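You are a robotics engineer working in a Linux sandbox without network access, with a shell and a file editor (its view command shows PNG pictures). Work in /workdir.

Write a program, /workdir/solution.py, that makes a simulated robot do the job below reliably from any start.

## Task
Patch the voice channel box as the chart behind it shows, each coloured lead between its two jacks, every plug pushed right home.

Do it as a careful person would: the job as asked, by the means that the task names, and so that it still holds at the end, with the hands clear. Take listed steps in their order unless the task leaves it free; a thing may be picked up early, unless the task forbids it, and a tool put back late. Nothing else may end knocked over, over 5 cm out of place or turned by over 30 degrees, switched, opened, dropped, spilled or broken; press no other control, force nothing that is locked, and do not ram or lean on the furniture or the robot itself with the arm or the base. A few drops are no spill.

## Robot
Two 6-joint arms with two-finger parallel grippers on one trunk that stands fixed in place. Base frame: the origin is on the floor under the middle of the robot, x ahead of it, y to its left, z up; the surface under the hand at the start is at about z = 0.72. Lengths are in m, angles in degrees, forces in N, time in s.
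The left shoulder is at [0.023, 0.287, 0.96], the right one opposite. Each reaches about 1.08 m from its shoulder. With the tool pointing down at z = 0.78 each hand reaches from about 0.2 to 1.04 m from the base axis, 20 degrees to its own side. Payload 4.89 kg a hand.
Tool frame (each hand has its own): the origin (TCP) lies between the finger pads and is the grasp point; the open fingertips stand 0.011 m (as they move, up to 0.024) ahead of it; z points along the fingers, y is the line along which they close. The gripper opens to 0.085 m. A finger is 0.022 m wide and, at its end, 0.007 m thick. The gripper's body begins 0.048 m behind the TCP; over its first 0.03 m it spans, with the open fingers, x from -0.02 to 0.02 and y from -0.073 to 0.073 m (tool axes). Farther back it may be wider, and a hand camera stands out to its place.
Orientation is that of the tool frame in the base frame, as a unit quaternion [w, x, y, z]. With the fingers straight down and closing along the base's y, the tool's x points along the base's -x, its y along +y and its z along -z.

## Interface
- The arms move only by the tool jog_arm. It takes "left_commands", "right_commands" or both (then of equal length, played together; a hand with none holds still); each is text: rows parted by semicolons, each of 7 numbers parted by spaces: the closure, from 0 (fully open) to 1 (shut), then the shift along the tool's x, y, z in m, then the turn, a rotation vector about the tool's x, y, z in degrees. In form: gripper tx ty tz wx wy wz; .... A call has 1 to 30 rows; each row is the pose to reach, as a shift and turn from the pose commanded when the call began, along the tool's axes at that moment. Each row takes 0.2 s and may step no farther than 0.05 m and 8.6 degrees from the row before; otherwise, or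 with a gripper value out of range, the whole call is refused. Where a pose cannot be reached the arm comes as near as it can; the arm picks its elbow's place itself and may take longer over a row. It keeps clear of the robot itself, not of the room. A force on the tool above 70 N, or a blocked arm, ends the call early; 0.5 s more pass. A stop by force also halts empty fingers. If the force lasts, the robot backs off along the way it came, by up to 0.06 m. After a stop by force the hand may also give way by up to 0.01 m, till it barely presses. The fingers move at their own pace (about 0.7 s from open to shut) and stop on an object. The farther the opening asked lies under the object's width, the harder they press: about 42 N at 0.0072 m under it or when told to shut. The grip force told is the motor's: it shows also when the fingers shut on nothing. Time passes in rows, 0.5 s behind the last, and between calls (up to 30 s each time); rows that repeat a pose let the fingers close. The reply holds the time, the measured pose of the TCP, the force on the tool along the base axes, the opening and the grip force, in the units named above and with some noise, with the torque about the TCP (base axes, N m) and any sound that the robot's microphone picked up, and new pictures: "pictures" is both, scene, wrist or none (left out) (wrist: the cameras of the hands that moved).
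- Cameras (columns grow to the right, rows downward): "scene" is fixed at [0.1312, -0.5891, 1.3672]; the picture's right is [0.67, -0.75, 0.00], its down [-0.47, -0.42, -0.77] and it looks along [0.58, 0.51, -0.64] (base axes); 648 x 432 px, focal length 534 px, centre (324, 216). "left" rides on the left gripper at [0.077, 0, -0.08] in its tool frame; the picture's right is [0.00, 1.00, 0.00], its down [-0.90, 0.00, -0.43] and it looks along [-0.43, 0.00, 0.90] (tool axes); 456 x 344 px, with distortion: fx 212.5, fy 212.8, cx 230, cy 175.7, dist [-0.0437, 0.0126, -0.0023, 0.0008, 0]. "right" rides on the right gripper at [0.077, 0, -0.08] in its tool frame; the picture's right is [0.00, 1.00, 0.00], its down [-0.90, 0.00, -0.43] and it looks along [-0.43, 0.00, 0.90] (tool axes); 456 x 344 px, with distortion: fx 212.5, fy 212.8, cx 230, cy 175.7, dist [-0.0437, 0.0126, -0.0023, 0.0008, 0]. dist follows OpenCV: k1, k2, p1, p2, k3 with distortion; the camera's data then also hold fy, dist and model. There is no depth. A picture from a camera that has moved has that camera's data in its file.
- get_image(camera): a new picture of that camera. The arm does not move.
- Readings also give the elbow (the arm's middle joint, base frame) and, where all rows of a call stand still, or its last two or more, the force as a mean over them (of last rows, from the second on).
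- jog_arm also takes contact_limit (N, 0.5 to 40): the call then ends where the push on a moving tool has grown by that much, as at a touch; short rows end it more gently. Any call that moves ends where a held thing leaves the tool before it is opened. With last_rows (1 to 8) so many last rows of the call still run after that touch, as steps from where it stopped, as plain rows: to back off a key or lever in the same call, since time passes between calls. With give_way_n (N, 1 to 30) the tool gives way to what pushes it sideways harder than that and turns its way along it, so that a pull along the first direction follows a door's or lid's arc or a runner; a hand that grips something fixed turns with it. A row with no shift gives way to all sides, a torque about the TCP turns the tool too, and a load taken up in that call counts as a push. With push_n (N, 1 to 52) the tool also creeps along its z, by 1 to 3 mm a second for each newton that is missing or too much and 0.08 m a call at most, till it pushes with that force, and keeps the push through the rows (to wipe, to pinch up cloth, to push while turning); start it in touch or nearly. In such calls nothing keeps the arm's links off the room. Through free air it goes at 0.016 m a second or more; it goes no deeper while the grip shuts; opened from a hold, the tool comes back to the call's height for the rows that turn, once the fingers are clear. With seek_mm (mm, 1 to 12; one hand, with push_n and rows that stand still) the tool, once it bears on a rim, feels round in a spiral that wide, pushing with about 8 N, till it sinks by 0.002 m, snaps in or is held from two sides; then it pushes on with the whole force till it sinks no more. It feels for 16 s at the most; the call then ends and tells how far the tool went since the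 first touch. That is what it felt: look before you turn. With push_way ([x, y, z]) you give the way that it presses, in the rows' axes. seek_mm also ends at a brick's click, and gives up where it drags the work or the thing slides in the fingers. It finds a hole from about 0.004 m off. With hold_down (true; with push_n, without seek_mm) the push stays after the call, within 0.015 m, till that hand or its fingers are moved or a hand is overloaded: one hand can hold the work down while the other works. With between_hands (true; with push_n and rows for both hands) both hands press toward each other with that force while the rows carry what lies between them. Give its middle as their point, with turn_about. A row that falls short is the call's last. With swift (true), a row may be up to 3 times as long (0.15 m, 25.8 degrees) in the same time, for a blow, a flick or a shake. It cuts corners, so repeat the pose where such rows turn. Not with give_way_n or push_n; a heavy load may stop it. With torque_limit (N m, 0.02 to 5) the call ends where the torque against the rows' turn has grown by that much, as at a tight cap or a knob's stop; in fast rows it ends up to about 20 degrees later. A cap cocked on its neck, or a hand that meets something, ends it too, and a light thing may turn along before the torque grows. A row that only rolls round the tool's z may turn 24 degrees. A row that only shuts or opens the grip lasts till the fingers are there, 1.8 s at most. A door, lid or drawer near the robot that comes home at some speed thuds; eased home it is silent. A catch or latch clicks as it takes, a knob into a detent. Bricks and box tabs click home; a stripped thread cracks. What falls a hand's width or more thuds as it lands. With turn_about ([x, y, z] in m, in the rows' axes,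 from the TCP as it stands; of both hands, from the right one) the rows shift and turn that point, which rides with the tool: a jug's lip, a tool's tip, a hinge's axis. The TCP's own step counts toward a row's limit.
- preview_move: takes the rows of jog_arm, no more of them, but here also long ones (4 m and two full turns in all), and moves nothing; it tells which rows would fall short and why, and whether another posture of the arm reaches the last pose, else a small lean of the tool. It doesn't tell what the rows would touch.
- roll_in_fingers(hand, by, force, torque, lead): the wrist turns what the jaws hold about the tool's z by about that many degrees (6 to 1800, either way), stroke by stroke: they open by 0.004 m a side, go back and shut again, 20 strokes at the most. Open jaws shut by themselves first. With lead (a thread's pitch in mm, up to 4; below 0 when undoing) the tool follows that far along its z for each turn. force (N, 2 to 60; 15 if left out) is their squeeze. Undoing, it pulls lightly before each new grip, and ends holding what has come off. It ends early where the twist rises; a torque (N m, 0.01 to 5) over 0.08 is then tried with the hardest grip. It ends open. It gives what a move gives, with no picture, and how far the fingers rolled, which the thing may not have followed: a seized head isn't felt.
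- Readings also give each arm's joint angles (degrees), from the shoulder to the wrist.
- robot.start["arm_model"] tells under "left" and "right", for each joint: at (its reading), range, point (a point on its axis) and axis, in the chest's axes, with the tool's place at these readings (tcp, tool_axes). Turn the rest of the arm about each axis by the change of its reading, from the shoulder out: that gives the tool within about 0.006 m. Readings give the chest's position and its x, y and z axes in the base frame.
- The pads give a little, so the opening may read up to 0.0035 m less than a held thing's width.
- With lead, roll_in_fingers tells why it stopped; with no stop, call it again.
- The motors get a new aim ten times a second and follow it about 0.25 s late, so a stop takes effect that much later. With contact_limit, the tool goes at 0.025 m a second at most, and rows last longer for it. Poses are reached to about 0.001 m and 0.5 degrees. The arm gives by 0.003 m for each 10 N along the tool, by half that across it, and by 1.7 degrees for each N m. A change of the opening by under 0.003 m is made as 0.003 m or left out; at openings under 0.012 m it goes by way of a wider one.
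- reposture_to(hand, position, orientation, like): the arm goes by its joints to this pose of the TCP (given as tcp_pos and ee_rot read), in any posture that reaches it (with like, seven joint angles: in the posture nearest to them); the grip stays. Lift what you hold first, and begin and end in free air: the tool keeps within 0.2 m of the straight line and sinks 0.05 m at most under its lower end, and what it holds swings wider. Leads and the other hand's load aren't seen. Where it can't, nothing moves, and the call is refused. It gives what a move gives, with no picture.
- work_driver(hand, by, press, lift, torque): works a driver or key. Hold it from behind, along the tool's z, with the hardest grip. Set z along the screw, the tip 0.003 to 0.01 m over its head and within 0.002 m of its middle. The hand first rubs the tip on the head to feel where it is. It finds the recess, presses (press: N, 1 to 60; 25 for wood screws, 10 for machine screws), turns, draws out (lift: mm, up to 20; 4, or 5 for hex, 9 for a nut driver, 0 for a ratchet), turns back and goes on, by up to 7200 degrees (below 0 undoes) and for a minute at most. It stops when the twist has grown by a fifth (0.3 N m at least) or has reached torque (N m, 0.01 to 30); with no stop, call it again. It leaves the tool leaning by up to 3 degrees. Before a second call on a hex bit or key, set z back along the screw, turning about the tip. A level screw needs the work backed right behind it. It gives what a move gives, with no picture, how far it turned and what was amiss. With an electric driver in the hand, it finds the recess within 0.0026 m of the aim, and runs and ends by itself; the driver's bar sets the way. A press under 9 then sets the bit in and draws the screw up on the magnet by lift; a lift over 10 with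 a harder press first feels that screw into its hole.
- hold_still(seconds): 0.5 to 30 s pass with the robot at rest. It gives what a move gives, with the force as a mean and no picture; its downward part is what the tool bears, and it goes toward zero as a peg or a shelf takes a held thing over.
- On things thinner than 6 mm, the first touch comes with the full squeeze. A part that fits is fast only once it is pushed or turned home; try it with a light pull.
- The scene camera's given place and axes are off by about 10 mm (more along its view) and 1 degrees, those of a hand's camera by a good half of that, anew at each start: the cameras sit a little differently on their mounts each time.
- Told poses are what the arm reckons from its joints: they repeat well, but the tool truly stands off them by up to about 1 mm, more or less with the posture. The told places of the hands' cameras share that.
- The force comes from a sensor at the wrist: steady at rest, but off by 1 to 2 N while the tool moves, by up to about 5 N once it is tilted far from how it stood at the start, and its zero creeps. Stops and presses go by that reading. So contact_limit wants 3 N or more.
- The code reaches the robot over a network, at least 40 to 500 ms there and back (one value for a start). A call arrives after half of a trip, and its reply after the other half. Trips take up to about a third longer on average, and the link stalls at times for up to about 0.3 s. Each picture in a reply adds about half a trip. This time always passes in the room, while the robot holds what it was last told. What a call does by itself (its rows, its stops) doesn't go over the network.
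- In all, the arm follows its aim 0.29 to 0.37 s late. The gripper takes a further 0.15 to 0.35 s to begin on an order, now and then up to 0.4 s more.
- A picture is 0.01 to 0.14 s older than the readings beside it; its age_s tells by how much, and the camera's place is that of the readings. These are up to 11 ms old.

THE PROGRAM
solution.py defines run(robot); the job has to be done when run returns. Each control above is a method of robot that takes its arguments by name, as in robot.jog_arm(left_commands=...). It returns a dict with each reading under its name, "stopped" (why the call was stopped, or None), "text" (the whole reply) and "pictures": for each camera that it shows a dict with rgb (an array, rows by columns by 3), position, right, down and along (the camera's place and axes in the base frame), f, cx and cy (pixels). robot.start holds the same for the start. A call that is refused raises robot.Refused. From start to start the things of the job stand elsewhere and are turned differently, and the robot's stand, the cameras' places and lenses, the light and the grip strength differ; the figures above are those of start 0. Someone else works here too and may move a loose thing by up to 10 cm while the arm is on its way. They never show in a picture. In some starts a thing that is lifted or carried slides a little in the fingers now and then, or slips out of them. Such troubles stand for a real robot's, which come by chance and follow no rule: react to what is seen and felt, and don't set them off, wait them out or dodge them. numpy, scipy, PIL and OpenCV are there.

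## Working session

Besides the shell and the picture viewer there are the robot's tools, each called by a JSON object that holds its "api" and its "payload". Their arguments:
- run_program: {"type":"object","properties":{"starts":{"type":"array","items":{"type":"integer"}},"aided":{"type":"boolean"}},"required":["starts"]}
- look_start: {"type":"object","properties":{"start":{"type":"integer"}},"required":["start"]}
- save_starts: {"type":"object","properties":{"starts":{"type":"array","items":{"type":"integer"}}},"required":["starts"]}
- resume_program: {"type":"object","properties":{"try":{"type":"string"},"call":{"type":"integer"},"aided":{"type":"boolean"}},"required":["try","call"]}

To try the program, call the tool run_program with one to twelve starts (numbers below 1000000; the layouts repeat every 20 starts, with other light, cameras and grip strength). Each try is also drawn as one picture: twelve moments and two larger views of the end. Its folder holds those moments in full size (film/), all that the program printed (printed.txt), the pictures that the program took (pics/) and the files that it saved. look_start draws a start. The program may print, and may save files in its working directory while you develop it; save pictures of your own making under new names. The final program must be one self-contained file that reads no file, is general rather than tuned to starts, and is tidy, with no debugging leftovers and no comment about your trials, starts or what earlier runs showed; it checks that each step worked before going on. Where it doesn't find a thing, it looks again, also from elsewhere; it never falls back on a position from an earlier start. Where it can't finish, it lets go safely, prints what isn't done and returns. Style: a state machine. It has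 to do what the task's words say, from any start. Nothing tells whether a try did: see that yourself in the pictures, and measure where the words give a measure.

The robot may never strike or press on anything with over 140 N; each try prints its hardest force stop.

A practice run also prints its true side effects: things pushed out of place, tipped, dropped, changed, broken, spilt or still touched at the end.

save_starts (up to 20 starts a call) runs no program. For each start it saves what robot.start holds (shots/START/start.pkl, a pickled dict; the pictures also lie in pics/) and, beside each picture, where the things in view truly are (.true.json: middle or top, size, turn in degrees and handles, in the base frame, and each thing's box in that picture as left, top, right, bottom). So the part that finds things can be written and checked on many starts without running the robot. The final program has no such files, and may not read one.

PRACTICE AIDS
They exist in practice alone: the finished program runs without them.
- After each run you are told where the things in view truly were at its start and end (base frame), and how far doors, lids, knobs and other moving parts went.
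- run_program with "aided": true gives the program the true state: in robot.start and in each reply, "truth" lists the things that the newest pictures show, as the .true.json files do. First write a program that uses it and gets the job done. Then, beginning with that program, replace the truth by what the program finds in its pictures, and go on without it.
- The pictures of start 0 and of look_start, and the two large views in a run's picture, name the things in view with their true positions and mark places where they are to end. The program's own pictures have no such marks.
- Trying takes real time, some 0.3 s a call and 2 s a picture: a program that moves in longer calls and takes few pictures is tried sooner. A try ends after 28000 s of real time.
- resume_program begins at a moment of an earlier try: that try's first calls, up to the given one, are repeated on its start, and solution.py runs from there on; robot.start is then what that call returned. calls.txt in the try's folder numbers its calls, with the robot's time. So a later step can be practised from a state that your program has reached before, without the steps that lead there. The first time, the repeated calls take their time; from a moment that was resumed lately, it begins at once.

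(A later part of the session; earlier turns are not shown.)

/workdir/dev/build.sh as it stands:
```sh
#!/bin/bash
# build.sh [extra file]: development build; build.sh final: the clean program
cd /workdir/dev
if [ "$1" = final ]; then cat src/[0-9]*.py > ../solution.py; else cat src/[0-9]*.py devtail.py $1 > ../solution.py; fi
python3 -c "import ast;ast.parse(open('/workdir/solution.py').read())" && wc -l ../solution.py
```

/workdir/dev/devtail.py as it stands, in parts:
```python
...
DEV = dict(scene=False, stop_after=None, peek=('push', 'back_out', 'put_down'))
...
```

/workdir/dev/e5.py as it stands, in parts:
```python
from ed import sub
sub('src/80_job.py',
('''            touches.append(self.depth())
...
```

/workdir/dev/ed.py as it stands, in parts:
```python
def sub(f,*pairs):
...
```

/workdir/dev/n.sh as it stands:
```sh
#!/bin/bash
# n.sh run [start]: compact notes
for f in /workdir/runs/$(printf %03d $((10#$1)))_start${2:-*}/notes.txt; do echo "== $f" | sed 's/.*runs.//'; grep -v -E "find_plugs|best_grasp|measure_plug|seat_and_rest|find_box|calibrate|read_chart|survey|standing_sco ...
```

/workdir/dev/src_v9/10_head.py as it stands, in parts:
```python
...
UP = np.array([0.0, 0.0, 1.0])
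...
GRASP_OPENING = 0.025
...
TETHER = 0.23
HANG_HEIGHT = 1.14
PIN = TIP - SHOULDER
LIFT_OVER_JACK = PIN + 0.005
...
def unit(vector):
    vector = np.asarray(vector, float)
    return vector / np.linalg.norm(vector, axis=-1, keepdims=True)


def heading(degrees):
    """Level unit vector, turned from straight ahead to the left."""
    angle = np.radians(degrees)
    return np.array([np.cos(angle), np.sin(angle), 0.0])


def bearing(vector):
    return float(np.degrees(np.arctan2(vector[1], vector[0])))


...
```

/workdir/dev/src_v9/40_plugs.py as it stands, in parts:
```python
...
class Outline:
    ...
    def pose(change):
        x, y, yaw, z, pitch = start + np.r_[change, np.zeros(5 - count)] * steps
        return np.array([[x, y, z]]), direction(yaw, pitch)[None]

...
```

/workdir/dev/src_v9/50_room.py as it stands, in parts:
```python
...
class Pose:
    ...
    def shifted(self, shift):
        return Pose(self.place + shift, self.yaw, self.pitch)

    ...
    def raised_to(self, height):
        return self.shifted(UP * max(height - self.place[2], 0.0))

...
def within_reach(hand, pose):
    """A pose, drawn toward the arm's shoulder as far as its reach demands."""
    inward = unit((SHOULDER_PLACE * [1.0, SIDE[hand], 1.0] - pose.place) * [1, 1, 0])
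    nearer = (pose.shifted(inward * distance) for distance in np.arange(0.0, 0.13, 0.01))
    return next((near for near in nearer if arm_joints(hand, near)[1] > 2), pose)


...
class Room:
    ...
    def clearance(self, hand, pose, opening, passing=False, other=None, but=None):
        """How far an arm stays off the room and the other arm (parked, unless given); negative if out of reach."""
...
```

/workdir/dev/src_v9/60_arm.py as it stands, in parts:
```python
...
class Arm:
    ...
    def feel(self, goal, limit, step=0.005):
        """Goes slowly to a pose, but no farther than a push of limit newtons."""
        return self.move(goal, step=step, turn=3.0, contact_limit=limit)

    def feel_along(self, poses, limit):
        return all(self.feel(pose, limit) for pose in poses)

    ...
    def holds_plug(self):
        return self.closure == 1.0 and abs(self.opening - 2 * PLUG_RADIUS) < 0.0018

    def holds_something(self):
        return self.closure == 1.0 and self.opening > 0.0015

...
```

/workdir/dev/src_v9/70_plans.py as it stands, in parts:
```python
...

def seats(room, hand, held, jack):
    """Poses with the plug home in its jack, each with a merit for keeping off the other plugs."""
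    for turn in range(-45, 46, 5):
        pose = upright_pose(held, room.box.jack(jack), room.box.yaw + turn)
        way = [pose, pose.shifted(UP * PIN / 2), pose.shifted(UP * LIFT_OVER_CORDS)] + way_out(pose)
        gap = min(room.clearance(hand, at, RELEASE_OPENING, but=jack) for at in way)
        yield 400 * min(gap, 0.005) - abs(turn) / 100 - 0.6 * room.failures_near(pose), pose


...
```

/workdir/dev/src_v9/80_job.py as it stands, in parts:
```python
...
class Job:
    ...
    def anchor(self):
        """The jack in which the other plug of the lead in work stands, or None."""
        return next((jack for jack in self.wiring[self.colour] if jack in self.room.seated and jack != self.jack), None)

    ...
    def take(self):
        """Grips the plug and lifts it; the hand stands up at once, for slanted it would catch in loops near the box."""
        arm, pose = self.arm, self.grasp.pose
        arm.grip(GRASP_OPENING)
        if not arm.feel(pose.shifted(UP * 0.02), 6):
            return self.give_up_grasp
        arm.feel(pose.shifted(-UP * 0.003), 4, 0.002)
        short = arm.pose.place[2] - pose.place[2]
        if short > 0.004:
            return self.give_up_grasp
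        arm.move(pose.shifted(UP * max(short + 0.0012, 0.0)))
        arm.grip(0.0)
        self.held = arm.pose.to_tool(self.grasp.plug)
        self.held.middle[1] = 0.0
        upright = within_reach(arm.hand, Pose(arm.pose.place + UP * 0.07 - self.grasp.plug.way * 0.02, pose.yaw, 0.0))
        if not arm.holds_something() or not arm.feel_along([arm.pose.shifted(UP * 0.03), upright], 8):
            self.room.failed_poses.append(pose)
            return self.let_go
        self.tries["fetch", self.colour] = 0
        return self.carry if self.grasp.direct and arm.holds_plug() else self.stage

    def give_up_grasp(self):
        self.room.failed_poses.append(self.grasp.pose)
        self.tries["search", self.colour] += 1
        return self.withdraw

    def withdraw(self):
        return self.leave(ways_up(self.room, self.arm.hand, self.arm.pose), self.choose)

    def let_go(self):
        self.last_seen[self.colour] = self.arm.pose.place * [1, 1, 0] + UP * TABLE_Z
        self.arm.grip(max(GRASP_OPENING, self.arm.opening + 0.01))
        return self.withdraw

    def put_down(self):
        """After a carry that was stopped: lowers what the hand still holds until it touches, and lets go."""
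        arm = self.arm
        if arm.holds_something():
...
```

{"api": "run_program", "payload": {"starts": [209,409,204,404], "aided": true}}

```text
start 209: the program ran to its end; ended at 216 s after 81 calls; force stops 0; side effects: jumper blue b is still touched; picture: runs/057_start209/film.png
truly, at the start (base frame, m): red jumper lead middle [0.654, 0.127, 0.723]; red jumper plug middle [0.57, 0.047, 0.727], turned -56.0 degrees; red jumper plug middle [0.549, 0.077, 0.727], turned -56.0 degrees; yellow jumper lead middle [0.637, -0.145, 0.723]; yellow jumper plug middle [0.529, -0.189, 0.727], turned -59.0 degrees; yellow jumper plug middle [0.548, -0.22, 0.727], turned -59.0 degrees; white jumper lead middle [0.651, 0.281, 0.723]; white jumper plug middle [0.568, 0.199, 0.727], turned -54.0 degrees; white jumper plug middle [0.547, 0.229, 0.727], turned -54.0 degrees; blue jumper lead middle [0.809, -0.194, 0.723]; blue jumper plug middle [0.701, -0.239, 0.727], turned -59.0 degrees; blue jumper plug middle [0.72, -0.269, 0.727], turned -59.0 degrees; hinge post middle [0.501, -0.527, 0.741], turned -90.0 degrees; bell dome middle [0.68, -0.535, 0.729], turned -90.0 degrees; low diffuser block middle [0.635, 0.375, 0.747], turned -87.0 degrees; locking pin middle [0.675, -0.61, 0.745], turned -90.0 degrees
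truly, at the end (base frame, m): red jumper lead middle [0.654, 0.127, 0.723]; red jumper plug middle [0.57, 0.047, 0.727], turned -56.0 degrees; red jumper plug middle [0.549, 0.077, 0.727], turned -56.0 degrees; yellow jumper lead middle [0.637, -0.145, 0.723]; yellow jumper plug middle [0.529, -0.189, 0.727], turned -59.0 degrees; yellow jumper plug middle [0.548, -0.22, 0.727], turned -59.0 degrees; white jumper lead middle [0.651, 0.281, 0.723]; white jumper plug middle [0.568, 0.199, 0.727], turned -54.0 degrees; white jumper plug middle [0.547, 0.229, 0.727], turned -54.0 degrees; blue jumper lead middle [0.766, -0.353, 0.908]; blue jumper plug middle [0.72, -0.299, 0.749], turned -174.0 degrees; blue jumper plug middle [0.683, -0.402, 1.0], turned -58.0 degrees; bell dome middle [0.68, -0.535, 0.729], turned -90.0 degrees; locking pin middle [0.675, -0.61, 0.745], turned -90.0 degrees; pin block middle [0.675, -0.61, 0.735], turned -90.0 degrees; hinge post middle [0.501, -0.527, 0.741], turned -90.0 degrees
proud r[-45, -45] y[-45, -45] w[-45, -45] b[-23, 228] home 0 t 216 measure_box 1 locate 1

start 409: the program ran to its end; ended at 192 s after 73 calls; force stops 0; side effects: jumper blue b is still touched; picture: runs/057_start409/film.png
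truly, at the start (base frame, m): red jumper lead middle [0.654, 0.127, 0.723]; red jumper plug middle [0.57, 0.047, 0.727], turned -56.0 degrees; red jumper plug middle [0.549, 0.077, 0.727], turned -56.0 degrees; yellow jumper lead middle [0.637, -0.145, 0.723]; yellow jumper plug middle [0.529, -0.189, 0.727], turned -59.0 degrees; yellow jumper plug middle [0.548, -0.22, 0.727], turned -59.0 degrees; white jumper lead middle [0.651, 0.281, 0.723]; white jumper plug middle [0.568, 0.199, 0.727], turned -54.0 degrees; white jumper plug middle [0.547, 0.229, 0.727], turned -54.0 degrees; blue jumper lead middle [0.809, -0.194, 0.723]; blue jumper plug middle [0.701, -0.239, 0.727], turned -59.0 degrees; blue jumper plug middle [0.72, -0.269, 0.727], turned -59.0 degrees; low diffuser block middle [0.635, 0.375, 0.747], turned -87.0 degrees; low diffuser block middle [0.71, 0.375, 0.747], turned -88.0 degrees; tall diffuser block middle [0.785, 0.375, 0.772], turned -94.0 degrees; bell dome middle [0.68, -0.535, 0.729], turned -90.0 degrees
truly, at the end (base frame, m): red jumper lead middle [0.654, 0.127, 0.723]; red jumper plug middle [0.57, 0.047, 0.727], turned -56.0 degrees; red jumper plug middle [0.549, 0.077, 0.727], turned -56.0 degrees; yellow jumper lead middle [0.637, -0.145, 0.723]; yellow jumper plug middle [0.529, -0.189, 0.727], turned -59.0 degrees; yellow jumper plug middle [0.548, -0.22, 0.727], turned -59.0 degrees; white jumper lead middle [0.651, 0.281, 0.723]; white jumper plug middle [0.568, 0.199, 0.727], turned -54.0 degrees; white jumper plug middle [0.547, 0.229, 0.727], turned -54.0 degrees; blue jumper lead middle [0.764, -0.35, 0.913]; blue jumper plug middle [0.721, -0.299, 0.75], turned -175.0 degrees; blue jumper plug middle [0.687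, -0.398, 0.997], turned -59.0 degrees; bell dome middle [0.68, -0.535, 0.729], turned -90.0 degrees; locking pin middle [0.675, -0.61, 0.745], turned -90.0 degrees; pin block middle [0.675, -0.61, 0.735], turned -90.0 degrees; hinge post middle [0.501, -0.527, 0.741], turned -90.0 degrees
proud r[-45, -45] y[-45, -45] w[-45, -45] b[-22, 225] home 0 t 192 locate 1

start 204: the program ran to its end; ended at 211 s after 75 calls; force stops 0; side effects: jumper blue b is still touched; picture: runs/057_start204/film.png
truly, at the start (base frame, m): red jumper lead middle [0.61, 0.143, 0.723]; red jumper plug middle [0.52, 0.071, 0.727], turned -59.0 degrees; red jumper plug middle [0.501, 0.1, 0.727], turned -63.0 degrees; yellow jumper lead middle [0.839, -0.29, 0.723]; yellow jumper plug middle [0.723, -0.283, 0.727], turned -85.0 degrees; yellow jumper plug middle [0.727, -0.318, 0.727], turned -85.0 degrees; white jumper lead middle [0.634, 0.233, 0.734]; white jumper plug middle [0.532, 0.183, 0.727], turned 139.0 degrees; white jumper plug middle [0.519, 0.217, 0.727], turned -73.0 degrees; blue jumper lead middle [0.596, -0.162, 0.723]; blue jumper plug middle [0.513, -0.082, 0.727], turned -102.0 degrees; blue jumper plug middle [0.506, -0.118, 0.727], turned -102.0 degrees; tall diffuser block middle [0.735, 0.375, 0.772], turned -94.0 degrees; low diffuser block middle [0.66, 0.375, 0.747], turned -88.0 degrees; low diffuser block middle [0.585, 0.375, 0.747], turned -87.0 degrees; medium diffuser block middle [0.66, 0.45, 0.76], turned -87.0 degrees
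truly, at the end (base frame, m): red jumper lead middle [0.61, 0.143, 0.723]; red jumper plug middle [0.52, 0.071, 0.727], turned -59.0 degrees; red jumper plug middle [0.501, 0.1, 0.727], turned -63.0 degrees; yellow jumper lead middle [0.839, -0.29, 0.723]; yellow jumper plug middle [0.723, -0.283, 0.727], turned -85.0 degrees; yellow jumper plug middle [0.727, -0.318, 0.727], turned -85.0 degrees; white jumper lead middle [0.634, 0.233, 0.734]; white jumper plug middle [0.532, 0.183, 0.727], turned 139.0 degrees; white jumper plug middle [0.519, 0.217, 0.727], turned -73.0 degrees; blue jumper lead middle [0.438, -0.174, 0.906]; blue jumper plug middle [0.414, -0.143, 0.743], turned 127.0 degrees; blue jumper plug middle [0.375, -0.117, 1.0], turned -102.0 degrees; voice channel box middle [0.685, -0.048, 0.743], turned -84.0 degrees; short diffuser block middle [0.585, 0.45, 0.735], turned -94.0 degrees; low diffuser block middle [0.585, 0.375, 0.747], turned -87.0 degrees; medium diffuser block middle [0.66, 0.45, 0.76], turned -87.0 degrees
proud r[-45, -45] y[-45, -45] w[-45, -45] b[-29, 228] home 0 t 211 locate 1

start 404: the program ran to its end; ended at 189 s after 75 calls; force stops 0; side effects: jumper blue b is still touched; picture: runs/057_start404/film.png
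truly, at the start (base frame, m): red jumper lead middle [0.61, 0.143, 0.723]; red jumper plug middle [0.52, 0.071, 0.727], turned -59.0 degrees; red jumper plug middle [0.501, 0.1, 0.727], turned -63.0 degrees; yellow jumper lead middle [0.839, -0.29, 0.723]; yellow jumper plug middle [0.723, -0.283, 0.727], turned -85.0 degrees; yellow jumper plug middle [0.727, -0.318, 0.727], turned -85.0 degrees; white jumper lead middle [0.634, 0.233, 0.734]; white jumper plug middle [0.532, 0.183, 0.727], turned 139.0 degrees; white jumper plug middle [0.519, 0.217, 0.727], turned -73.0 degrees; blue jumper lead middle [0.596, -0.162, 0.723]; blue jumper plug middle [0.513, -0.082, 0.727], turned -102.0 degrees; blue jumper plug middle [0.506, -0.118, 0.727], turned -102.0 degrees; low diffuser block middle [0.585, 0.375, 0.747], turned -87.0 degrees; low diffuser block middle [0.66, 0.375, 0.747], turned -88.0 degrees; tall diffuser block middle [0.735, 0.375, 0.772], turned -94.0 degrees; medium diffuser block middle [0.66, 0.45, 0.76], turned -87.0 degrees
truly, at the end (base frame, m): red jumper lead middle [0.61, 0.143, 0.723]; red jumper plug middle [0.52, 0.071, 0.727], turned -59.0 degrees; red jumper plug middle [0.501, 0.1, 0.727], turned -63.0 degrees; yellow jumper lead middle [0.839, -0.29, 0.723]; yellow jumper plug middle [0.723, -0.283, 0.727], turned -85.0 degrees; yellow jumper plug middle [0.727, -0.318, 0.727], turned -85.0 degrees; white jumper lead middle [0.634, 0.233, 0.734]; white jumper plug middle [0.532, 0.183, 0.727], turned 139.0 degrees; white jumper plug middle [0.519, 0.217, 0.727], turned -73.0 degrees; blue jumper lead middle [0.437, -0.171, 0.904]; blue jumper plug middle [0.409, -0.138, 0.742], turned 128.0 degrees; blue jumper plug middle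 [0.376, -0.117, 1.0], turned -101.0 degrees; voice channel box middle [0.685, -0.048, 0.743], turned -84.0 degrees; short diffuser block middle [0.585, 0.45, 0.735], turned -94.0 degrees; low diffuser block middle [0.585, 0.375, 0.747], turned -87.0 degrees; medium diffuser block middle [0.66, 0.45, 0.76], turned -87.0 degrees
proud r[-45, -45] y[-45, -45] w[-45, -45] b[-30, 228] home 0 t 189 locate 1
```

```bash
cd /workdir/dev; for s in 209 409 204 404; do echo == $s; grep -E "begin|lift|stand|low|draw" ../runs/057_start$s/notes.txt | grep -v "find_\|yellow" | sed -E 's/ [0-9]+s\]/]/; s/ +/ /g' | cut -c1-200; done
```

```text
== 209
[62] begin [ 0.757 -0.246 0.817] F [-0.08, -0.19, -0.75] box ([0.764, -0.027, 0.743], -79.0, 0) [[0.699, -0.235, 0.727], [0.75, -0.251, 0.787]] False 0.0132
[63] lift [ 0.758 -0.245 0.855] F [1.0, 1.3, -2.0] box ([0.764, -0.027, 0.743], -80.0, 0) [[0.698, -0.234, 0.727], [0.751, -0.25, 0.825]] True 0.0132
[64] stand [ 0.758 -0.246 0.855] F [1.13, 1.09, -1.99] box ([0.764, -0.027, 0.743], -80.0, 0) [[0.698, -0.234, 0.727], [0.751, -0.251, 0.825]] False 0.0132
[67] low [ 0.758 -0.246 0.78 ] F [-0.48, -0.32, 0.26] box ([0.764, -0.027, 0.743], -80.0, 0) [[0.701, -0.239, 0.727], [0.751, -0.251, 0.75]] False 0.0132
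[68] draw 1 [ 0.751 -0.26 0.78 ] F [-0.24, 0.05, -0.36] box ([0.764, -0.027, 0.743], -80.0, 0) [[0.701, -0.239, 0.727], [0.744, -0.265, 0.75]] False 0.0132
[69] draw 2 [ 0.745 -0.274 0.78 ] F [-0.04, 0.15, -0.47] box ([0.764, -0.027, 0.743], -80.0, 0) [[0.701, -0.238, 0.727], [0.738, -0.279, 0.75]] False 0.0132
[70] draw 3 [ 0.739 -0.287 0.78 ] F [0.12, 0.38, -0.48] box ([0.764, -0.027, 0.743], -80.0, 0) [[0.7, -0.238, 0.727], [0.732, -0.292, 0.75]] False 0.0132
[71] draw 4 [ 0.733 -0.301 0.78 ] F [-0.06, 0.4, -0.33] box ([0.764, -0.027, 0.743], -80.0, 0) [[0.7, -0.237, 0.727], [0.726, -0.306, 0.75]] False 0.0132
[72] draw 5 [ 0.727 -0.315 0.78 ] F [-0.16, 0.08, -0.37] box ([0.764, -0.027, 0.743], -80.0, 0) [[0.696, -0.237, 0.727], [0.72, -0.32, 0.75]] False 0.0132
[73] draw 6 [ 0.721 -0.328 0.78 ] F [-0.06, 0.09, -0.43] box ([0.764, -0.027, 0.743], -80.0, 0) [[0.695, -0.237, 0.727], [0.714, -0.333, 0.75]] False 0.0132
[74] draw 7 [ 0.715 -0.342 0.78 ] F [-0.02, 0.16, -0.37] box ([0.764, -0.027, 0.743], -80.0, 0) [[0.693, -0.237, 0.727], [0.708, -0.347, 0.75]] False 0.0132
[75] draw 8 [ 0.709 -0.356 0.78 ] F [-0.03, 0.18, -0.07] box ([0.764, -0.027, 0.743], -80.0, 0) [[0.692, -0.237, 0.727], [0.701, -0.361, 0.75]] False 0.0132
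[76] draw 9 [ 0.703 -0.369 0.78 ] F [-0.08, 0.21, -0.35] box [] [[0.691, -0.237, 0.727], [0.695, -0.374, 0.751]] False 0.0132
[77] draw 10 [ 0.696 -0.383 0.78 ] F [-0.1, 0.11, -0.07] box [] [[0.691, -0.237, 0.727], [0.689, -0.388, 0.75]] False 0.0132
[78] draw 11 [ 0.69 -0.397 0.78 ] F [0.04, 0.06, -0.56] box [] [[0.69, -0.237, 0.727], [0.683, -0.402, 0.75]] False 0.0132
[81] lift [ 0.69 -0.396 1.03 ] F [-0.27, 0.05, -0.83] box [] [[0.72, -0.299, 0.749], [0.683, -0.402, 1.0]] False 0.0132
== 409
[54] begin [ 0.758 -0.244 0.815] F [0.61, -0.3, -0.63] box ([0.764, -0.027, 0.743], -79.0, 0) [[0.699, -0.235, 0.727], [0.755, -0.247, 0.782]] False 0.0131
[55] lift [ 0.758 -0.244 0.848] F [1.0, 1.1, -2.1] box ([0.764, -0.027, 0.743], -79.0, 0) [[0.698, -0.234, 0.727], [0.755, -0.247, 0.816]] True 0.0131
[56] stand [ 0.758 -0.244 0.848] F [1.09, 0.97, -1.93] box ([0.764, -0.027, 0.743], -79.0, 0) [[0.698, -0.234, 0.727], [0.755, -0.247, 0.815]] False 0.0131
[59] low [ 0.758 -0.244 0.78 ] F [0.3, -0.13, -0.11] box ([0.764, -0.027, 0.743], -79.0, 0) [[0.701, -0.239, 0.727], [0.755, -0.247, 0.747]] False 0.0131
[60] draw 1 [ 0.752 -0.258 0.78 ] F [0.07, 0.08, -0.16] box ([0.764, -0.027, 0.743], -79.0, 0) [[0.701, -0.239, 0.727], [0.748, -0.261, 0.747]] False 0.0131
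[61] draw 2 [ 0.746 -0.271 0.781] F [0.4, 0.33, -0.43] box ([0.764, -0.027, 0.743], -79.0, 0) [[0.7, -0.238, 0.727], [0.742, -0.274, 0.748]] False 0.0131
[62] draw 3 [ 0.74 -0.285 0.78 ] F [0.85, 0.68, -1.06] box ([0.764, -0.027, 0.743], -79.0, 0) [[0.7, -0.238, 0.727], [0.736, -0.288, 0.747]] False 0.0131
[63] draw 4 [ 0.734 -0.299 0.78 ] F [0.41, 0.01, -0.41] box ([0.764, -0.027, 0.743], -79.0, 0) [[0.696, -0.237, 0.727], [0.73, -0.302, 0.747]] False 0.0131
[64] draw 5 [ 0.728 -0.313 0.78 ] F [0.39, -0.02, -0.51] box ([0.764, -0.027, 0.743], -79.0, 0) [[0.696, -0.237, 0.727], [0.724, -0.316, 0.747]] False 0.0131
[65] draw 6 [ 0.721 -0.326 0.78 ] F [0.56, -0.11, -0.26] box ([0.764, -0.027, 0.743], -79.0, 0) [[0.695, -0.237, 0.727], [0.718, -0.329, 0.747]] False 0.0131
[66] draw 7 [ 0.716 -0.34 0.78 ] F [0.32, -0.11, -0.15] box [] [[0.693, -0.237, 0.727], [0.712, -0.343, 0.747]] False 0.0131
[67] draw 8 [ 0.71 -0.354 0.78 ] F [0.57, -0.17, -0.27] box [] [[0.692, -0.236, 0.727], [0.706, -0.357, 0.748]] False 0.0131
[68] draw 9 [ 0.704 -0.368 0.78 ] F [0.44, 0.11, -0.32] box [] [[0.691, -0.236, 0.727], [0.7, -0.371, 0.748]] False 0.0131
[69] draw 10 [ 0.697 -0.382 0.78 ] F [-0.21, 0.5, -0.1] box [] [[0.69, -0.236, 0.727], [0.694, -0.384, 0.747]] False 0.0131
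[70] draw 11 [ 0.691 -0.394 0.78 ] F [0.59, 0.41, -0.05] box [] [[0.69, -0.236, 0.727], [0.688, -0.398, 0.747]] False 0.0131
[73] lift [ 0.691 -0.395 1.03 ] F [0.26, -0.13, -0.69] box [] [[0.721, -0.299, 0.75], [0.687, -0.398, 0.997]] False 0.0131
== 204
[56] begin [ 0.548 -0.127 0.817] F [-0.15, -0.35, -1.26] box ([0.685, -0.048, 0.743], -84.0, 0) [[0.514, -0.081, 0.727], [0.541, -0.125, 0.787]] False 0.0132
[57] lift [ 0.548 -0.128 0.882] F [0.6, -1.0, -1.8] box ([0.685, -0.048, 0.743], -84.0, 0) [[0.518, -0.073, 0.731], [0.541, -0.126, 0.852]] True 0.0132
[58] stand [ 0.548 -0.128 0.881] F [0.39, -0.87, -1.96] box ([0.685, -0.048, 0.743], -84.0, 0) [[0.518, -0.073, 0.731], [0.541, -0.126, 0.852]] False 0.0132
[61] low [ 0.549 -0.127 0.78 ] F [0.12, -0.17, 0.3] box ([0.685, -0.048, 0.743], -84.0, 0) [[0.514, -0.081, 0.727], [0.541, -0.125, 0.75]] False 0.0132
[62] draw 1 [ 0.533 -0.126 0.781] F [0.56, -0.09, -0.76] box ([0.685, -0.048, 0.743], -84.0, 0) [[0.514, -0.081, 0.727], [0.526, -0.125, 0.751]] False 0.0132
[63] draw 2 [ 0.518 -0.125 0.78 ] F [0.65, -0.17, -0.56] box ([0.685, -0.048, 0.743], -84.0, 0) [[0.514, -0.081, 0.727], [0.511, -0.124, 0.75]] False 0.0132
[64] draw 3 [ 0.503 -0.125 0.78 ] F [0.56, -0.68, -0.45] box ([0.685, -0.048, 0.743], -84.0, 0) [[0.514, -0.081, 0.727], [0.496, -0.123, 0.75]] False 0.0132
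[65] draw 4 [ 0.488 -0.124 0.78 ] F [0.6, -0.19, -0.95] box ([0.685, -0.048, 0.743], -84.0, 0) [[0.514, -0.081, 0.727], [0.481, -0.122, 0.75]] False 0.0132
[66] draw 5 [ 0.473 -0.123 0.78 ] F [0.52, -0.13, -0.46] box ([0.685, -0.048, 0.743], -84.0, 0) [[0.514, -0.081, 0.727], [0.466, -0.122, 0.75]] False 0.0132
[67] draw 6 [ 0.458 -0.122 0.78 ] F [0.84, -0.36, -1.01] box ([0.685, -0.048, 0.743], -84.0, 0) [[0.515, -0.082, 0.727], [0.451, -0.121, 0.75]] False 0.0132
[68] draw 7 [ 0.443 -0.122 0.78 ] F [0.29, -0.04, -0.45] box ([0.685, -0.048, 0.743], -84.0, 0) [[0.515, -0.073, 0.727], [0.435, -0.12, 0.75]] False 0.0132
[69] draw 8 [ 0.428 -0.121 0.78 ] F [0.52, -0.26, -0.5] box ([0.685, -0.048, 0.743], -84.0, 0) [[0.515, -0.073, 0.727], [0.421, -0.119, 0.75]] False 0.0132
[70] draw 9 [ 0.413 -0.12 0.78 ] F [0.42, -0.21, -0.34] box ([0.685, -0.048, 0.743], -84.0, 0) [[0.515, -0.07, 0.727], [0.406, -0.118, 0.75]] False 0.0132
[71] draw 10 [ 0.398 -0.119 0.78 ] F [0.31, -0.22, -1.03] box ([0.685, -0.048, 0.743], -84.0, 0) [[0.515, -0.069, 0.727], [0.391, -0.118, 0.75]] False 0.0132
[72] draw 11 [ 0.383 -0.118 0.78 ] F [0.36, -0.17, -0.66] box ([0.685, -0.048, 0.743], -84.0, 0) [[0.515, -0.067, 0.727], [0.375, -0.117, 0.751]] False 0.0132
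[75] lift [ 0.383 -0.119 1.03 ] F [-0.28, -0.49, -1.1] box ([0.685, -0.048, 0.743], -84.0, 0) [[0.414, -0.143, 0.743], [0.375, -0.117, 1.0]] False 0.0132
== 404
[56] begin [ 0.549 -0.126 0.817] F [0.02, 0.09, -0.58] box ([0.685, -0.048, 0.743], -84.0, 0) [[0.514, -0.081, 0.727], [0.541, -0.124, 0.787]] False 0.0132
[57] lift [ 0.549 -0.127 0.881] F [0.5, -1.2, -1.9] box ([0.685, -0.048, 0.743], -84.0, 0) [[0.518, -0.074, 0.731], [0.541, -0.125, 0.851]] True 0.0132
[58] stand [ 0.549 -0.127 0.881] F [0.5, -0.94, -1.95] box ([0.685, -0.048, 0.743], -84.0, 0) [[0.518, -0.074, 0.731], [0.541, -0.125, 0.851]] False 0.0132
[61] low [ 0.549 -0.126 0.78 ] F [-0.48, 0.78, 0.2] box ([0.685, -0.048, 0.743], -84.0, 0) [[0.513, -0.081, 0.727], [0.541, -0.124, 0.75]] False 0.0132
[62] draw 1 [ 0.534 -0.125 0.78 ] F [0.01, 0.2, -0.39] box ([0.685, -0.048, 0.743], -84.0, 0) [[0.513, -0.081, 0.727], [0.526, -0.123, 0.75]] False 0.0132
[63] draw 2 [ 0.518 -0.124 0.78 ] F [0.06, 0.16, -0.25] box ([0.685, -0.048, 0.743], -84.0, 0) [[0.513, -0.081, 0.727], [0.511, -0.122, 0.75]] False 0.0132
[64] draw 3 [ 0.504 -0.124 0.78 ] F [0.43, 0.06, -0.29] box ([0.685, -0.048, 0.743], -84.0, 0) [[0.513, -0.081, 0.727], [0.496, -0.122, 0.749]] False 0.0132
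[65] draw 4 [ 0.489 -0.123 0.78 ] F [0.02, 0.01, -0.52] box ([0.685, -0.048, 0.743], -84.0, 0) [[0.513, -0.081, 0.727], [0.481, -0.121, 0.75]] False 0.0132
[66] draw 5 [ 0.474 -0.123 0.78 ] F [0.55, -0.1, -0.74] box ([0.685, -0.048, 0.743], -84.0, 0) [[0.513, -0.081, 0.727], [0.466, -0.121, 0.75]] False 0.0132
[67] draw 6 [ 0.459 -0.122 0.78 ] F [0.58, -0.32, -0.36] box ([0.685, -0.048, 0.743], -84.0, 0) [[0.514, -0.082, 0.727], [0.451, -0.12, 0.749]] False 0.0132
[68] draw 7 [ 0.444 -0.121 0.78 ] F [0.18, 0.07, -0.46] box ([0.685, -0.048, 0.743], -84.0, 0) [[0.514, -0.074, 0.727], [0.436, -0.119, 0.75]] False 0.0132
[69] draw 8 [ 0.429 -0.12 0.78 ] F [-0.06, 0.23, -0.68] box ([0.685, -0.048, 0.743], -84.0, 0) [[0.514, -0.074, 0.727], [0.421, -0.119, 0.75]] False 0.0132
[70] draw 9 [ 0.414 -0.12 0.78 ] F [0.2, 0.49, -0.72] box ([0.685, -0.048, 0.743], -84.0, 0) [[0.514, -0.072, 0.727], [0.407, -0.118, 0.75]] False 0.0132
[71] draw 10 [ 0.399 -0.119 0.78 ] F [0.54, 0.0, -0.45] box ([0.685, -0.048, 0.743], -84.0, 0) [[0.514, -0.07, 0.727], [0.391, -0.117, 0.75]] False 0.0132
[72] draw 11 [ 0.384 -0.118 0.78 ] F [0.1, 0.06, -0.28] box ([0.685, -0.048, 0.743], -84.0, 0) [[0.514, -0.068, 0.727], [0.376, -0.116, 0.75]] False 0.0132
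[75] lift [ 0.384 -0.119 1.03 ] F [-0.12, -0.31, -0.9] box ([0.685, -0.048, 0.743], -84.0, 0) [[0.409, -0.138, 0.742], [0.376, -0.117, 1.0]] False 0.0132
```

```bash
cd /workdir/dev; python3 - <<'E'
from ed import sub
sub('src/10_head.py', ('HANG_HEIGHT = 1.14\n','CLEAR_HEIGHT, HANG_HEIGHT = 1.03, 1.14\n'))
sub('src/70_plans.py', ('def seats(room, hand, held, jack):','''def drawn_off(room, hand, pose, plug, length):
    """A pose level with this one that draws a plug's cord after it and away from the box, where there is room."""
    away = bearing(unit((pose.place - room.box.middle) * [1, 1, 0]) + plug.way)
    ends = [pose.shifted(heading(away + turn) * length) for turn in (0, 25, -25, 50, -50)]
    return max(ends, key=lambda end: min(room.clearance(hand, end, GRASP_OPENING), 0.03))


def seats(room, hand, held, jack):'''))
sub('src/80_job.py',
 ('''        self.tries["fetch", self.colour] = 0
        return self.carry if self.grasp.direct and arm.holds_plug() else self.stage
''','''        self.tries["fetch", self.colour] = 0
        return self.lift_lead if self.anchor() is None else self.bring()

    def lift_lead(self):
        """Lifts a loose lead gently; a cord that is wedged under the box's edge is drawn out along the table."""
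        arm = self.arm
        low = arm.pose.shifted(-UP * 0.035)
        for limit, length in ((3.5, 0.13), (4, 0.17), (6, 0.05), (10, 0.0)):
            lifted = arm.feel(within_reach(arm.hand, arm.pose.raised_to(CLEAR_HEIGHT)), limit)
            if not arm.holds_something():
                break
            if lifted:
                return self.bring()
            arm.feel_along([low, drawn_off(self.room, arm.hand, low, self.grasp.plug, length)], 5)
        return self.put_down

    def bring(self):
        return self.carry if self.grasp.direct and self.arm.holds_plug() else self.stage
'''))
E
cat > x9.py <<'E'
DEV['stop_after'] = ('release', 1); DEV['peek'] = ()
E
./build.sh x9.py
```

```text
1820 ../solution.py
```

{"api": "run_program", "payload": {"starts": [409,404,406], "aided": true}}

```text
start 409: the program ran to its end; ended at 456 s after 188 calls; force stops 0; side effects: none; picture: runs/058_start409/film.png
truly, at the start (base frame, m): red jumper lead middle [0.654, 0.127, 0.723]; red jumper plug middle [0.57, 0.047, 0.727], turned -56.0 degrees; red jumper plug middle [0.549, 0.077, 0.727], turned -56.0 degrees; yellow jumper lead middle [0.637, -0.145, 0.723]; yellow jumper plug middle [0.529, -0.189, 0.727], turned -59.0 degrees; yellow jumper plug middle [0.548, -0.22, 0.727], turned -59.0 degrees; white jumper lead middle [0.651, 0.281, 0.723]; white jumper plug middle [0.568, 0.199, 0.727], turned -54.0 degrees; white jumper plug middle [0.547, 0.229, 0.727], turned -54.0 degrees; blue jumper lead middle [0.809, -0.194, 0.723]; blue jumper plug middle [0.701, -0.239, 0.727], turned -59.0 degrees; blue jumper plug middle [0.72, -0.269, 0.727], turned -59.0 degrees; low diffuser block middle [0.635, 0.375, 0.747], turned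 -87.0 degrees; low diffuser block middle [0.71, 0.375, 0.747], turned -88.0 degrees; tall diffuser block middle [0.785, 0.375, 0.772], turned -94.0 degrees; bell dome middle [0.68, -0.535, 0.729], turned -90.0 degrees
truly, at the end (base frame, m): red jumper lead middle [0.654, 0.127, 0.723]; red jumper plug middle [0.57, 0.047, 0.727], turned -56.0 degrees; red jumper plug middle [0.549, 0.077, 0.727], turned -56.0 degrees; yellow jumper lead middle [0.637, -0.145, 0.723]; yellow jumper plug middle [0.529, -0.189, 0.727], turned -59.0 degrees; white jumper lead middle [0.651, 0.281, 0.723]; white jumper plug middle [0.568, 0.199, 0.727], turned -54.0 degrees; white jumper plug middle [0.547, 0.229, 0.727], turned -54.0 degrees; blue jumper lead middle [0.745, -0.035, 0.777]; blue jumper plug middle [0.6, -0.011, 0.731], turned 83.0 degrees; blue jumper plug middle [0.77, -0.047, 0.772], turned -34.0 degrees; voice channel box middle [0.764, -0.027, 0.743], turned -80.0 degrees; voice chain chart middle [0.98, 0.06, 0.853], turned -92.0 degrees
proud r[-45, -45] y[-45, -45] w[-45, -45] b[-41, 0] home 1 t 456 locate 1 regrip 4 sweep 2

start 404: the program ran to its end; ended at 252 s after 90 calls; force stops 0; side effects: none; picture: runs/058_start404/film.png
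truly, at the start (base frame, m): red jumper lead middle [0.61, 0.143, 0.723]; red jumper plug middle [0.52, 0.071, 0.727], turned -59.0 degrees; red jumper plug middle [0.501, 0.1, 0.727], turned -63.0 degrees; yellow jumper lead middle [0.839, -0.29, 0.723]; yellow jumper plug middle [0.723, -0.283, 0.727], turned -85.0 degrees; yellow jumper plug middle [0.727, -0.318, 0.727], turned -85.0 degrees; white jumper lead middle [0.634, 0.233, 0.734]; white jumper plug middle [0.532, 0.183, 0.727], turned 139.0 degrees; white jumper plug middle [0.519, 0.217, 0.727], turned -73.0 degrees; blue jumper lead middle [0.596, -0.162, 0.723]; blue jumper plug middle [0.513, -0.082, 0.727], turned -102.0 degrees; blue jumper plug middle [0.506, -0.118, 0.727], turned -102.0 degrees; low diffuser block middle [0.585, 0.375, 0.747], turned -87.0 degrees; low diffuser block middle [0.66, 0.375, 0.747], turned -88.0 degrees; tall diffuser block middle [0.735, 0.375, 0.772], turned -94.0 degrees; medium diffuser block middle [0.66, 0.45, 0.76], turned -87.0 degrees
truly, at the end (base frame, m): red jumper lead middle [0.61, 0.143, 0.723]; red jumper plug middle [0.52, 0.071, 0.727], turned -59.0 degrees; red jumper plug middle [0.501, 0.1, 0.727], turned -63.0 degrees; yellow jumper lead middle [0.839, -0.29, 0.723]; yellow jumper plug middle [0.723, -0.283, 0.727], turned -85.0 degrees; yellow jumper plug middle [0.727, -0.318, 0.727], turned -85.0 degrees; white jumper lead middle [0.634, 0.233, 0.734]; white jumper plug middle [0.532, 0.183, 0.727], turned 139.0 degrees; white jumper plug middle [0.519, 0.217, 0.727], turned -73.0 degrees; blue jumper lead middle [0.662, -0.089, 0.776]; blue jumper plug middle [0.54, -0.018, 0.728], turned 39.0 degrees; blue jumper plug middle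 [0.689, -0.069, 0.772], turned -45.0 degrees; voice channel box middle [0.685, -0.048, 0.743], turned -84.0 degrees; hinge post middle [0.451, -0.527, 0.741], turned -90.0 degrees; bell dome middle [0.63, -0.535, 0.729], turned -90.0 degrees; locking pin middle [0.625, -0.61, 0.745], turned -90.0 degrees
proud r[-45, -45] y[-45, -45] w[-45, -45] b[-44, 0] home 1 t 252 locate 1

start 406: the program ran to its end; ended at 619 s after 221 calls; force stops 0; side effects: none; picture: runs/058_start406/film.png
truly, at the start (base frame, m): red jumper lead middle [0.6, 0.111, 0.725]; red jumper plug middle [0.505, 0.044, 0.727], turned -63.0 degrees; red jumper plug middle [0.489, 0.076, 0.727], turned -66.0 degrees; yellow jumper lead middle [0.713, -0.315, 0.723]; yellow jumper plug middle [0.607, -0.363, 0.727], turned -57.0 degrees; yellow jumper plug middle [0.626, -0.393, 0.727], turned -57.0 degrees; white jumper lead middle [0.651, 0.17, 0.726]; white jumper plug middle [0.539, 0.147, 0.727], turned -90.0 degrees; white jumper plug middle [0.535, 0.184, 0.727], turned -88.0 degrees; blue jumper lead middle [0.599, -0.182, 0.78]; blue jumper plug middle [0.525, -0.148, 0.727], turned -102.0 degrees; blue jumper plug middle [0.518, -0.183, 0.727], turned -102.0 degrees; low diffuser block middle [0.535, 0.325, 0.747], turned -87.0 degrees; low diffuser block middle [0.61, 0.325, 0.747], turned -88.0 degrees; tall diffuser block middle [0.685, 0.325, 0.772], turned -94.0 degrees; bell dome middle [0.58, -0.585, 0.729], turned -90.0 degrees
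truly, at the end (base frame, m): red jumper lead middle [0.6, 0.111, 0.725]; red jumper plug middle [0.505, 0.043, 0.727], turned -63.0 degrees; red jumper plug middle [0.493, 0.068, 0.727], turned -60.0 degrees; yellow jumper lead middle [0.713, -0.315, 0.723]; yellow jumper plug middle [0.607, -0.363, 0.727], turned -57.0 degrees; yellow jumper plug middle [0.626, -0.393, 0.727], turned -57.0 degrees; white jumper lead middle [0.651, 0.17, 0.725]; blue jumper lead middle [0.599, -0.139, 0.791]; blue jumper plug middle [0.685, -0.117, 0.772], turned -50.0 degrees; blue jumper plug middle [0.559, -0.102, 0.727], turned 55.0 degrees; voice channel box middle [0.686, -0.097, 0.743], turned -99.0 degrees; low diffuser block middle [0.535, 0.325, 0.747], turned -87.0 degrees; low diffuser block middle [0.61, 0.325, 0.747], turned -88.0 degrees; tall diffuser block middle [0.685, 0.325, 0.772], turned -94.0 degrees; hinge post middle [0.401, -0.577, 0.741], turned -90.0 degrees; china door knob middle [0.32, -0.65, 0.733], turned -90.0 degrees
proud r[-45, -45] y[-45, -45] w[-45, -45] b[0, -45] home 1 t 619 locate 3 back_out 2 stage 2
```

```bash
cd /workdir/dev; ./n.sh 58 | cut -c1-135 | head -110
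```

```text
058_start404/notes.txt
[34] locate blue O3 
[56] lift_lead blue O3 
[57] ! lift_lead right [0.5487, -0.1284, 0.8831] F [0.1, -0.8, -2.7] o132 lim 3.5 r16 contact
[61] carry blue O3 
[69] line_up blue O3 
[71] enter blue O3 true 0.0 -0.2 108.5 tilt 1 pitch 55
[73] push blue O3 true 0.1 1.2 24.5 tilt 0 pitch 56
[84] ! push right [0.6751, -0.0836, 0.7968] F [0.8, -0.7, 7.9] o132 lim None snap 
[86] steps 11:5 11:6 15:3 17:4 17:6 18:10 19:13 19:16 24:10 26:9 28:9S 29:15S -> release
[86] release blue O3 true -0.6 0.5 5.5 tilt 0 pitch 56
058_start406/notes.txt
[34] locate blue O3 
[56] lift_lead blue O3 
[58] carry blue O3 
[66] line_up blue O3 
[68] enter blue O3 true -5.7 0.9 97.8 tilt 13 pitch 55
[69] back_out blue O3 true -4.7 1.2 34.8 tilt 13 pitch 56
[71] stage blue O3 
[80] let_go blue O3 
[87] locate blue O3 
[110] lift_lead blue O3 
[112] carry blue O3 
[119] line_up blue O3 
[121] enter blue O3 true -5.4 0.4 105.8 tilt 9 pitch 45
[123] missed [ 0.5 0. -4. ] true -5.4 0.4 34.8 tilt 9 pitch 46
[126] missed [-2. 0. -3.5] true -6.8 0.2 34.8 tilt 12 pitch 43
[129] missed [ 4.5 0. -4.7] true -4.0 0.5 34.8 tilt 4 pitch 51
[132] missed [-5. 0. -2.4] true -8.2 0.1 33.8 tilt 16 pitch 39
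[135] missed [-7. 0. -1.9] true -8.2 0.2 33.8 tilt 18 pitch 37
[138] missed [-9. 0. -1.1] true -8.2 0.1 32.8 tilt 21 pitch 35
[141] missed [-8. -1. -1.2] true -8.9 -0.6 33.8 tilt 20 pitch 35
[144] missed [-8.5 1. -1.1] true -8.3 1.6 32.8 tilt 20 pitch 35
[145] back_out blue O3 true -7.6 0.9 36.8 tilt 20 pitch 35
[147] stage blue O3 
[156] let_go blue O3 
[164] locate blue O3 
[188] lift_lead blue O3 
[190] carry blue O3 
[197] line_up blue O3 
[199] enter blue O3 true 1.0 0.2 100.8 tilt 2 pitch 45
[201] missed [ 0.5 0. -9.5] true 1.7 -0.5 34.8 tilt 2 pitch 46
[204] missed [-1.5 0. -8.9] true 1.7 -0.5 34.8 tilt 1 pitch 44
[207] push blue O3 true 0.3 -0.6 17.8 tilt 1 pitch 48
[215] ! push left [0.6724, -0.1017, 0.8054] F [-2.2, 0.3, 12.0] o132 lim None snap 
[217] steps 8:5 9:9 10:12 11:14 14:10 17:10 18:10 21:9S 21:15S -> release
[217] release blue O3 true 0.3 -0.6 5.8 tilt 1 pitch 48
058_start409/notes.txt
[34] locate blue O3 
[54] lift_lead blue O3 
[55] ! lift_lead right [0.7587, -0.2433, 0.8511] F [1.0, 0.6, -1.9] o131 lim 3.5 r10 contact
[59] carry blue O3 
[68] line_up blue O3 
[70] enter blue O3 true 2.6 -1.7 109.1 tilt 4 pitch 50
[72] missed [ 0.5 0. -1.2] true 2.0 -0.9 35.1 tilt 4 pitch 51
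[75] push blue O3 true 0.0 0.2 25.1 tilt 1 pitch 46
[91] steps 9:5 10:8 13:7 16:6 16:9 16:13 17:15 18:17 19:19 23:15 25:15 26:18 26:21 27:22 27:27 -> regrip
[91] regrip blue O3 true 0.0 0.2 9.1 tilt 1 pitch 46
[93] grip_standing blue O3 true 0.0 0.2 9.1 tilt 1 pitch 45
[94] push blue O3 true 0.0 0.2 9.1 tilt 1 pitch 45
[103] steps 26:4 26:8 26:12 27:15 27:17 27:21 27:24 28:27 -> regrip
[103] regrip blue O3 true 0.0 0.2 9.1 tilt 1 pitch 45
[105] grip_standing blue O3 true 0.0 0.2 9.1 tilt 1 pitch 45
[106] clear_jack blue O3 
[107] sweep blue O3 
[109] cord_cover blue 0.000
[111] ! sweep right [0.7645, -0.0663, 0.8267] F [-0.1, 1.8, 1.4] o131 lim 4 r11 contact
[113] ! sweep right [0.7756, -0.0393, 0.8298] F [-0.2, 1.4, 3.8] o131 lim 4 r12 contact
[115] ! sweep right [0.7537, -0.0607, 0.8301] F [-0.1, 1.6, 3.5] o131 lim 4 r4 contact
[120] enter blue O3 true -1.6 -0.9 37.1 tilt 1 pitch 45
[122] push blue O3 true -0.8 -0.4 26.1 tilt 1 pitch 46
[138] steps 11:3 11:5 15:5 16:4 17:6 18:9 19:12 19:15 20:18 25:13 26:12 26:15 26:18 27:21 27:25 -> regrip
[138] regrip blue O3 true 0.0 0.2 9.1 tilt 1 pitch 46
[140] grip_standing blue O3 true 0.0 0.2 10.1 tilt 0 pitch 45
[141] push blue O3 true 0.0 0.2 10.1 tilt 1 pitch 45
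[150] steps 26:4 26:8 26:11 26:14 26:18 27:20 27:23 27:27 -> regrip
[150] regrip blue O3 true 0.0 0.2 9.1 tilt 1 pitch 45
[152] grip_standing blue O3 true 0.0 0.2 9.1 tilt 0 pitch 45
[153] clear_jack blue O3 
[154] sweep blue O3 
[156] cord_cover blue 0.000
[158] ! sweep right [0.7543, -0.0596, 0.8274] F [0.7, 1.5, 0.9] o131 lim 4 r12 contact
[162] ! sweep right [0.7373, -0.0673, 0.8305] F [-0.3, 1.1, 2.5] o131 lim 4 r10 contact
[164] ! sweep right [0.7604, -0.0688, 0.8298] F [0.0, 1.2, 3.3] o131 lim 4 r4 contact
[167] enter blue O3 true 1.2 -1.5 36.1 tilt 1 pitch 45
[169] push blue O3 true 0.6 -0.6 26.1 tilt 2 pitch 46
[182] ! push right [0.7583, -0.0631, 0.7967] F [-4.5, 1.9, 11.7] o131 lim None snap 
[184] steps 11:4 11:5 12:8 16:5 17:7 17:11 18:14 19:17 20:18 21:21 26:14 27:14 31:12S 31:19S -> release
[184] release blue O3 true 0.0 0.2 6.1 tilt 1 pitch 46
```

```bash
cd /workdir/dev; ./build.sh final; awk 'length>120' ../solution.py; grep -n -E "pickle|truth|open\(|DEV" ../solution.py; diff final_v1.py ../solution.py; cp ../solution.py final_v2.py
```

```text
1714 ../solution.py
70c70
< HANG_HEIGHT = 1.14
---
> CLEAR_HEIGHT, HANG_HEIGHT = 1.03, 1.14
1034a1035,1041
> def drawn_off(room, hand, pose, plug, length):
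>     """A pose level with this one that draws a plug's cord after it and away from the box, where there is room."""
>     away = bearing(unit((pose.place - room.box.middle) * [1, 1, 0]) + plug.way)
>     ends = [pose.shifted(heading(away + turn) * length) for turn in (0, 25, -25, 50, -50)]
>     return max(ends, key=lambda end: min(room.clearance(hand, end, GRASP_OPENING), 0.03))
> 
> 
1407c1414,1430
<         return self.carry if self.grasp.direct and arm.holds_plug() else self.stage
---
>         return self.lift_lead if self.anchor() is None else self.bring()
> 
>     def lift_lead(self):
>         """Lifts a loose lead gently; a cord that is wedged under the box's edge is drawn out along the table."""
>         arm = self.arm
>         low = arm.pose.shifted(-UP * 0.035)
>         for limit, length in ((3.5, 0.13), (4, 0.17), (6, 0.05), (10, 0.0)):
>             lifted = arm.feel(within_reach(arm.hand, arm.pose.raised_to(CLEAR_HEIGHT)), limit)
>             if not arm.holds_something():
>                 break
>             if lifted:
>                 return self.bring()
>             arm.feel_along([low, drawn_off(self.room, arm.hand, low, self.grasp.plug, length)], 5)
>         return self.put_down
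> 
>     def bring(self):
>         return self.carry if self.grasp.direct and self.arm.holds_plug() else self.stage
```

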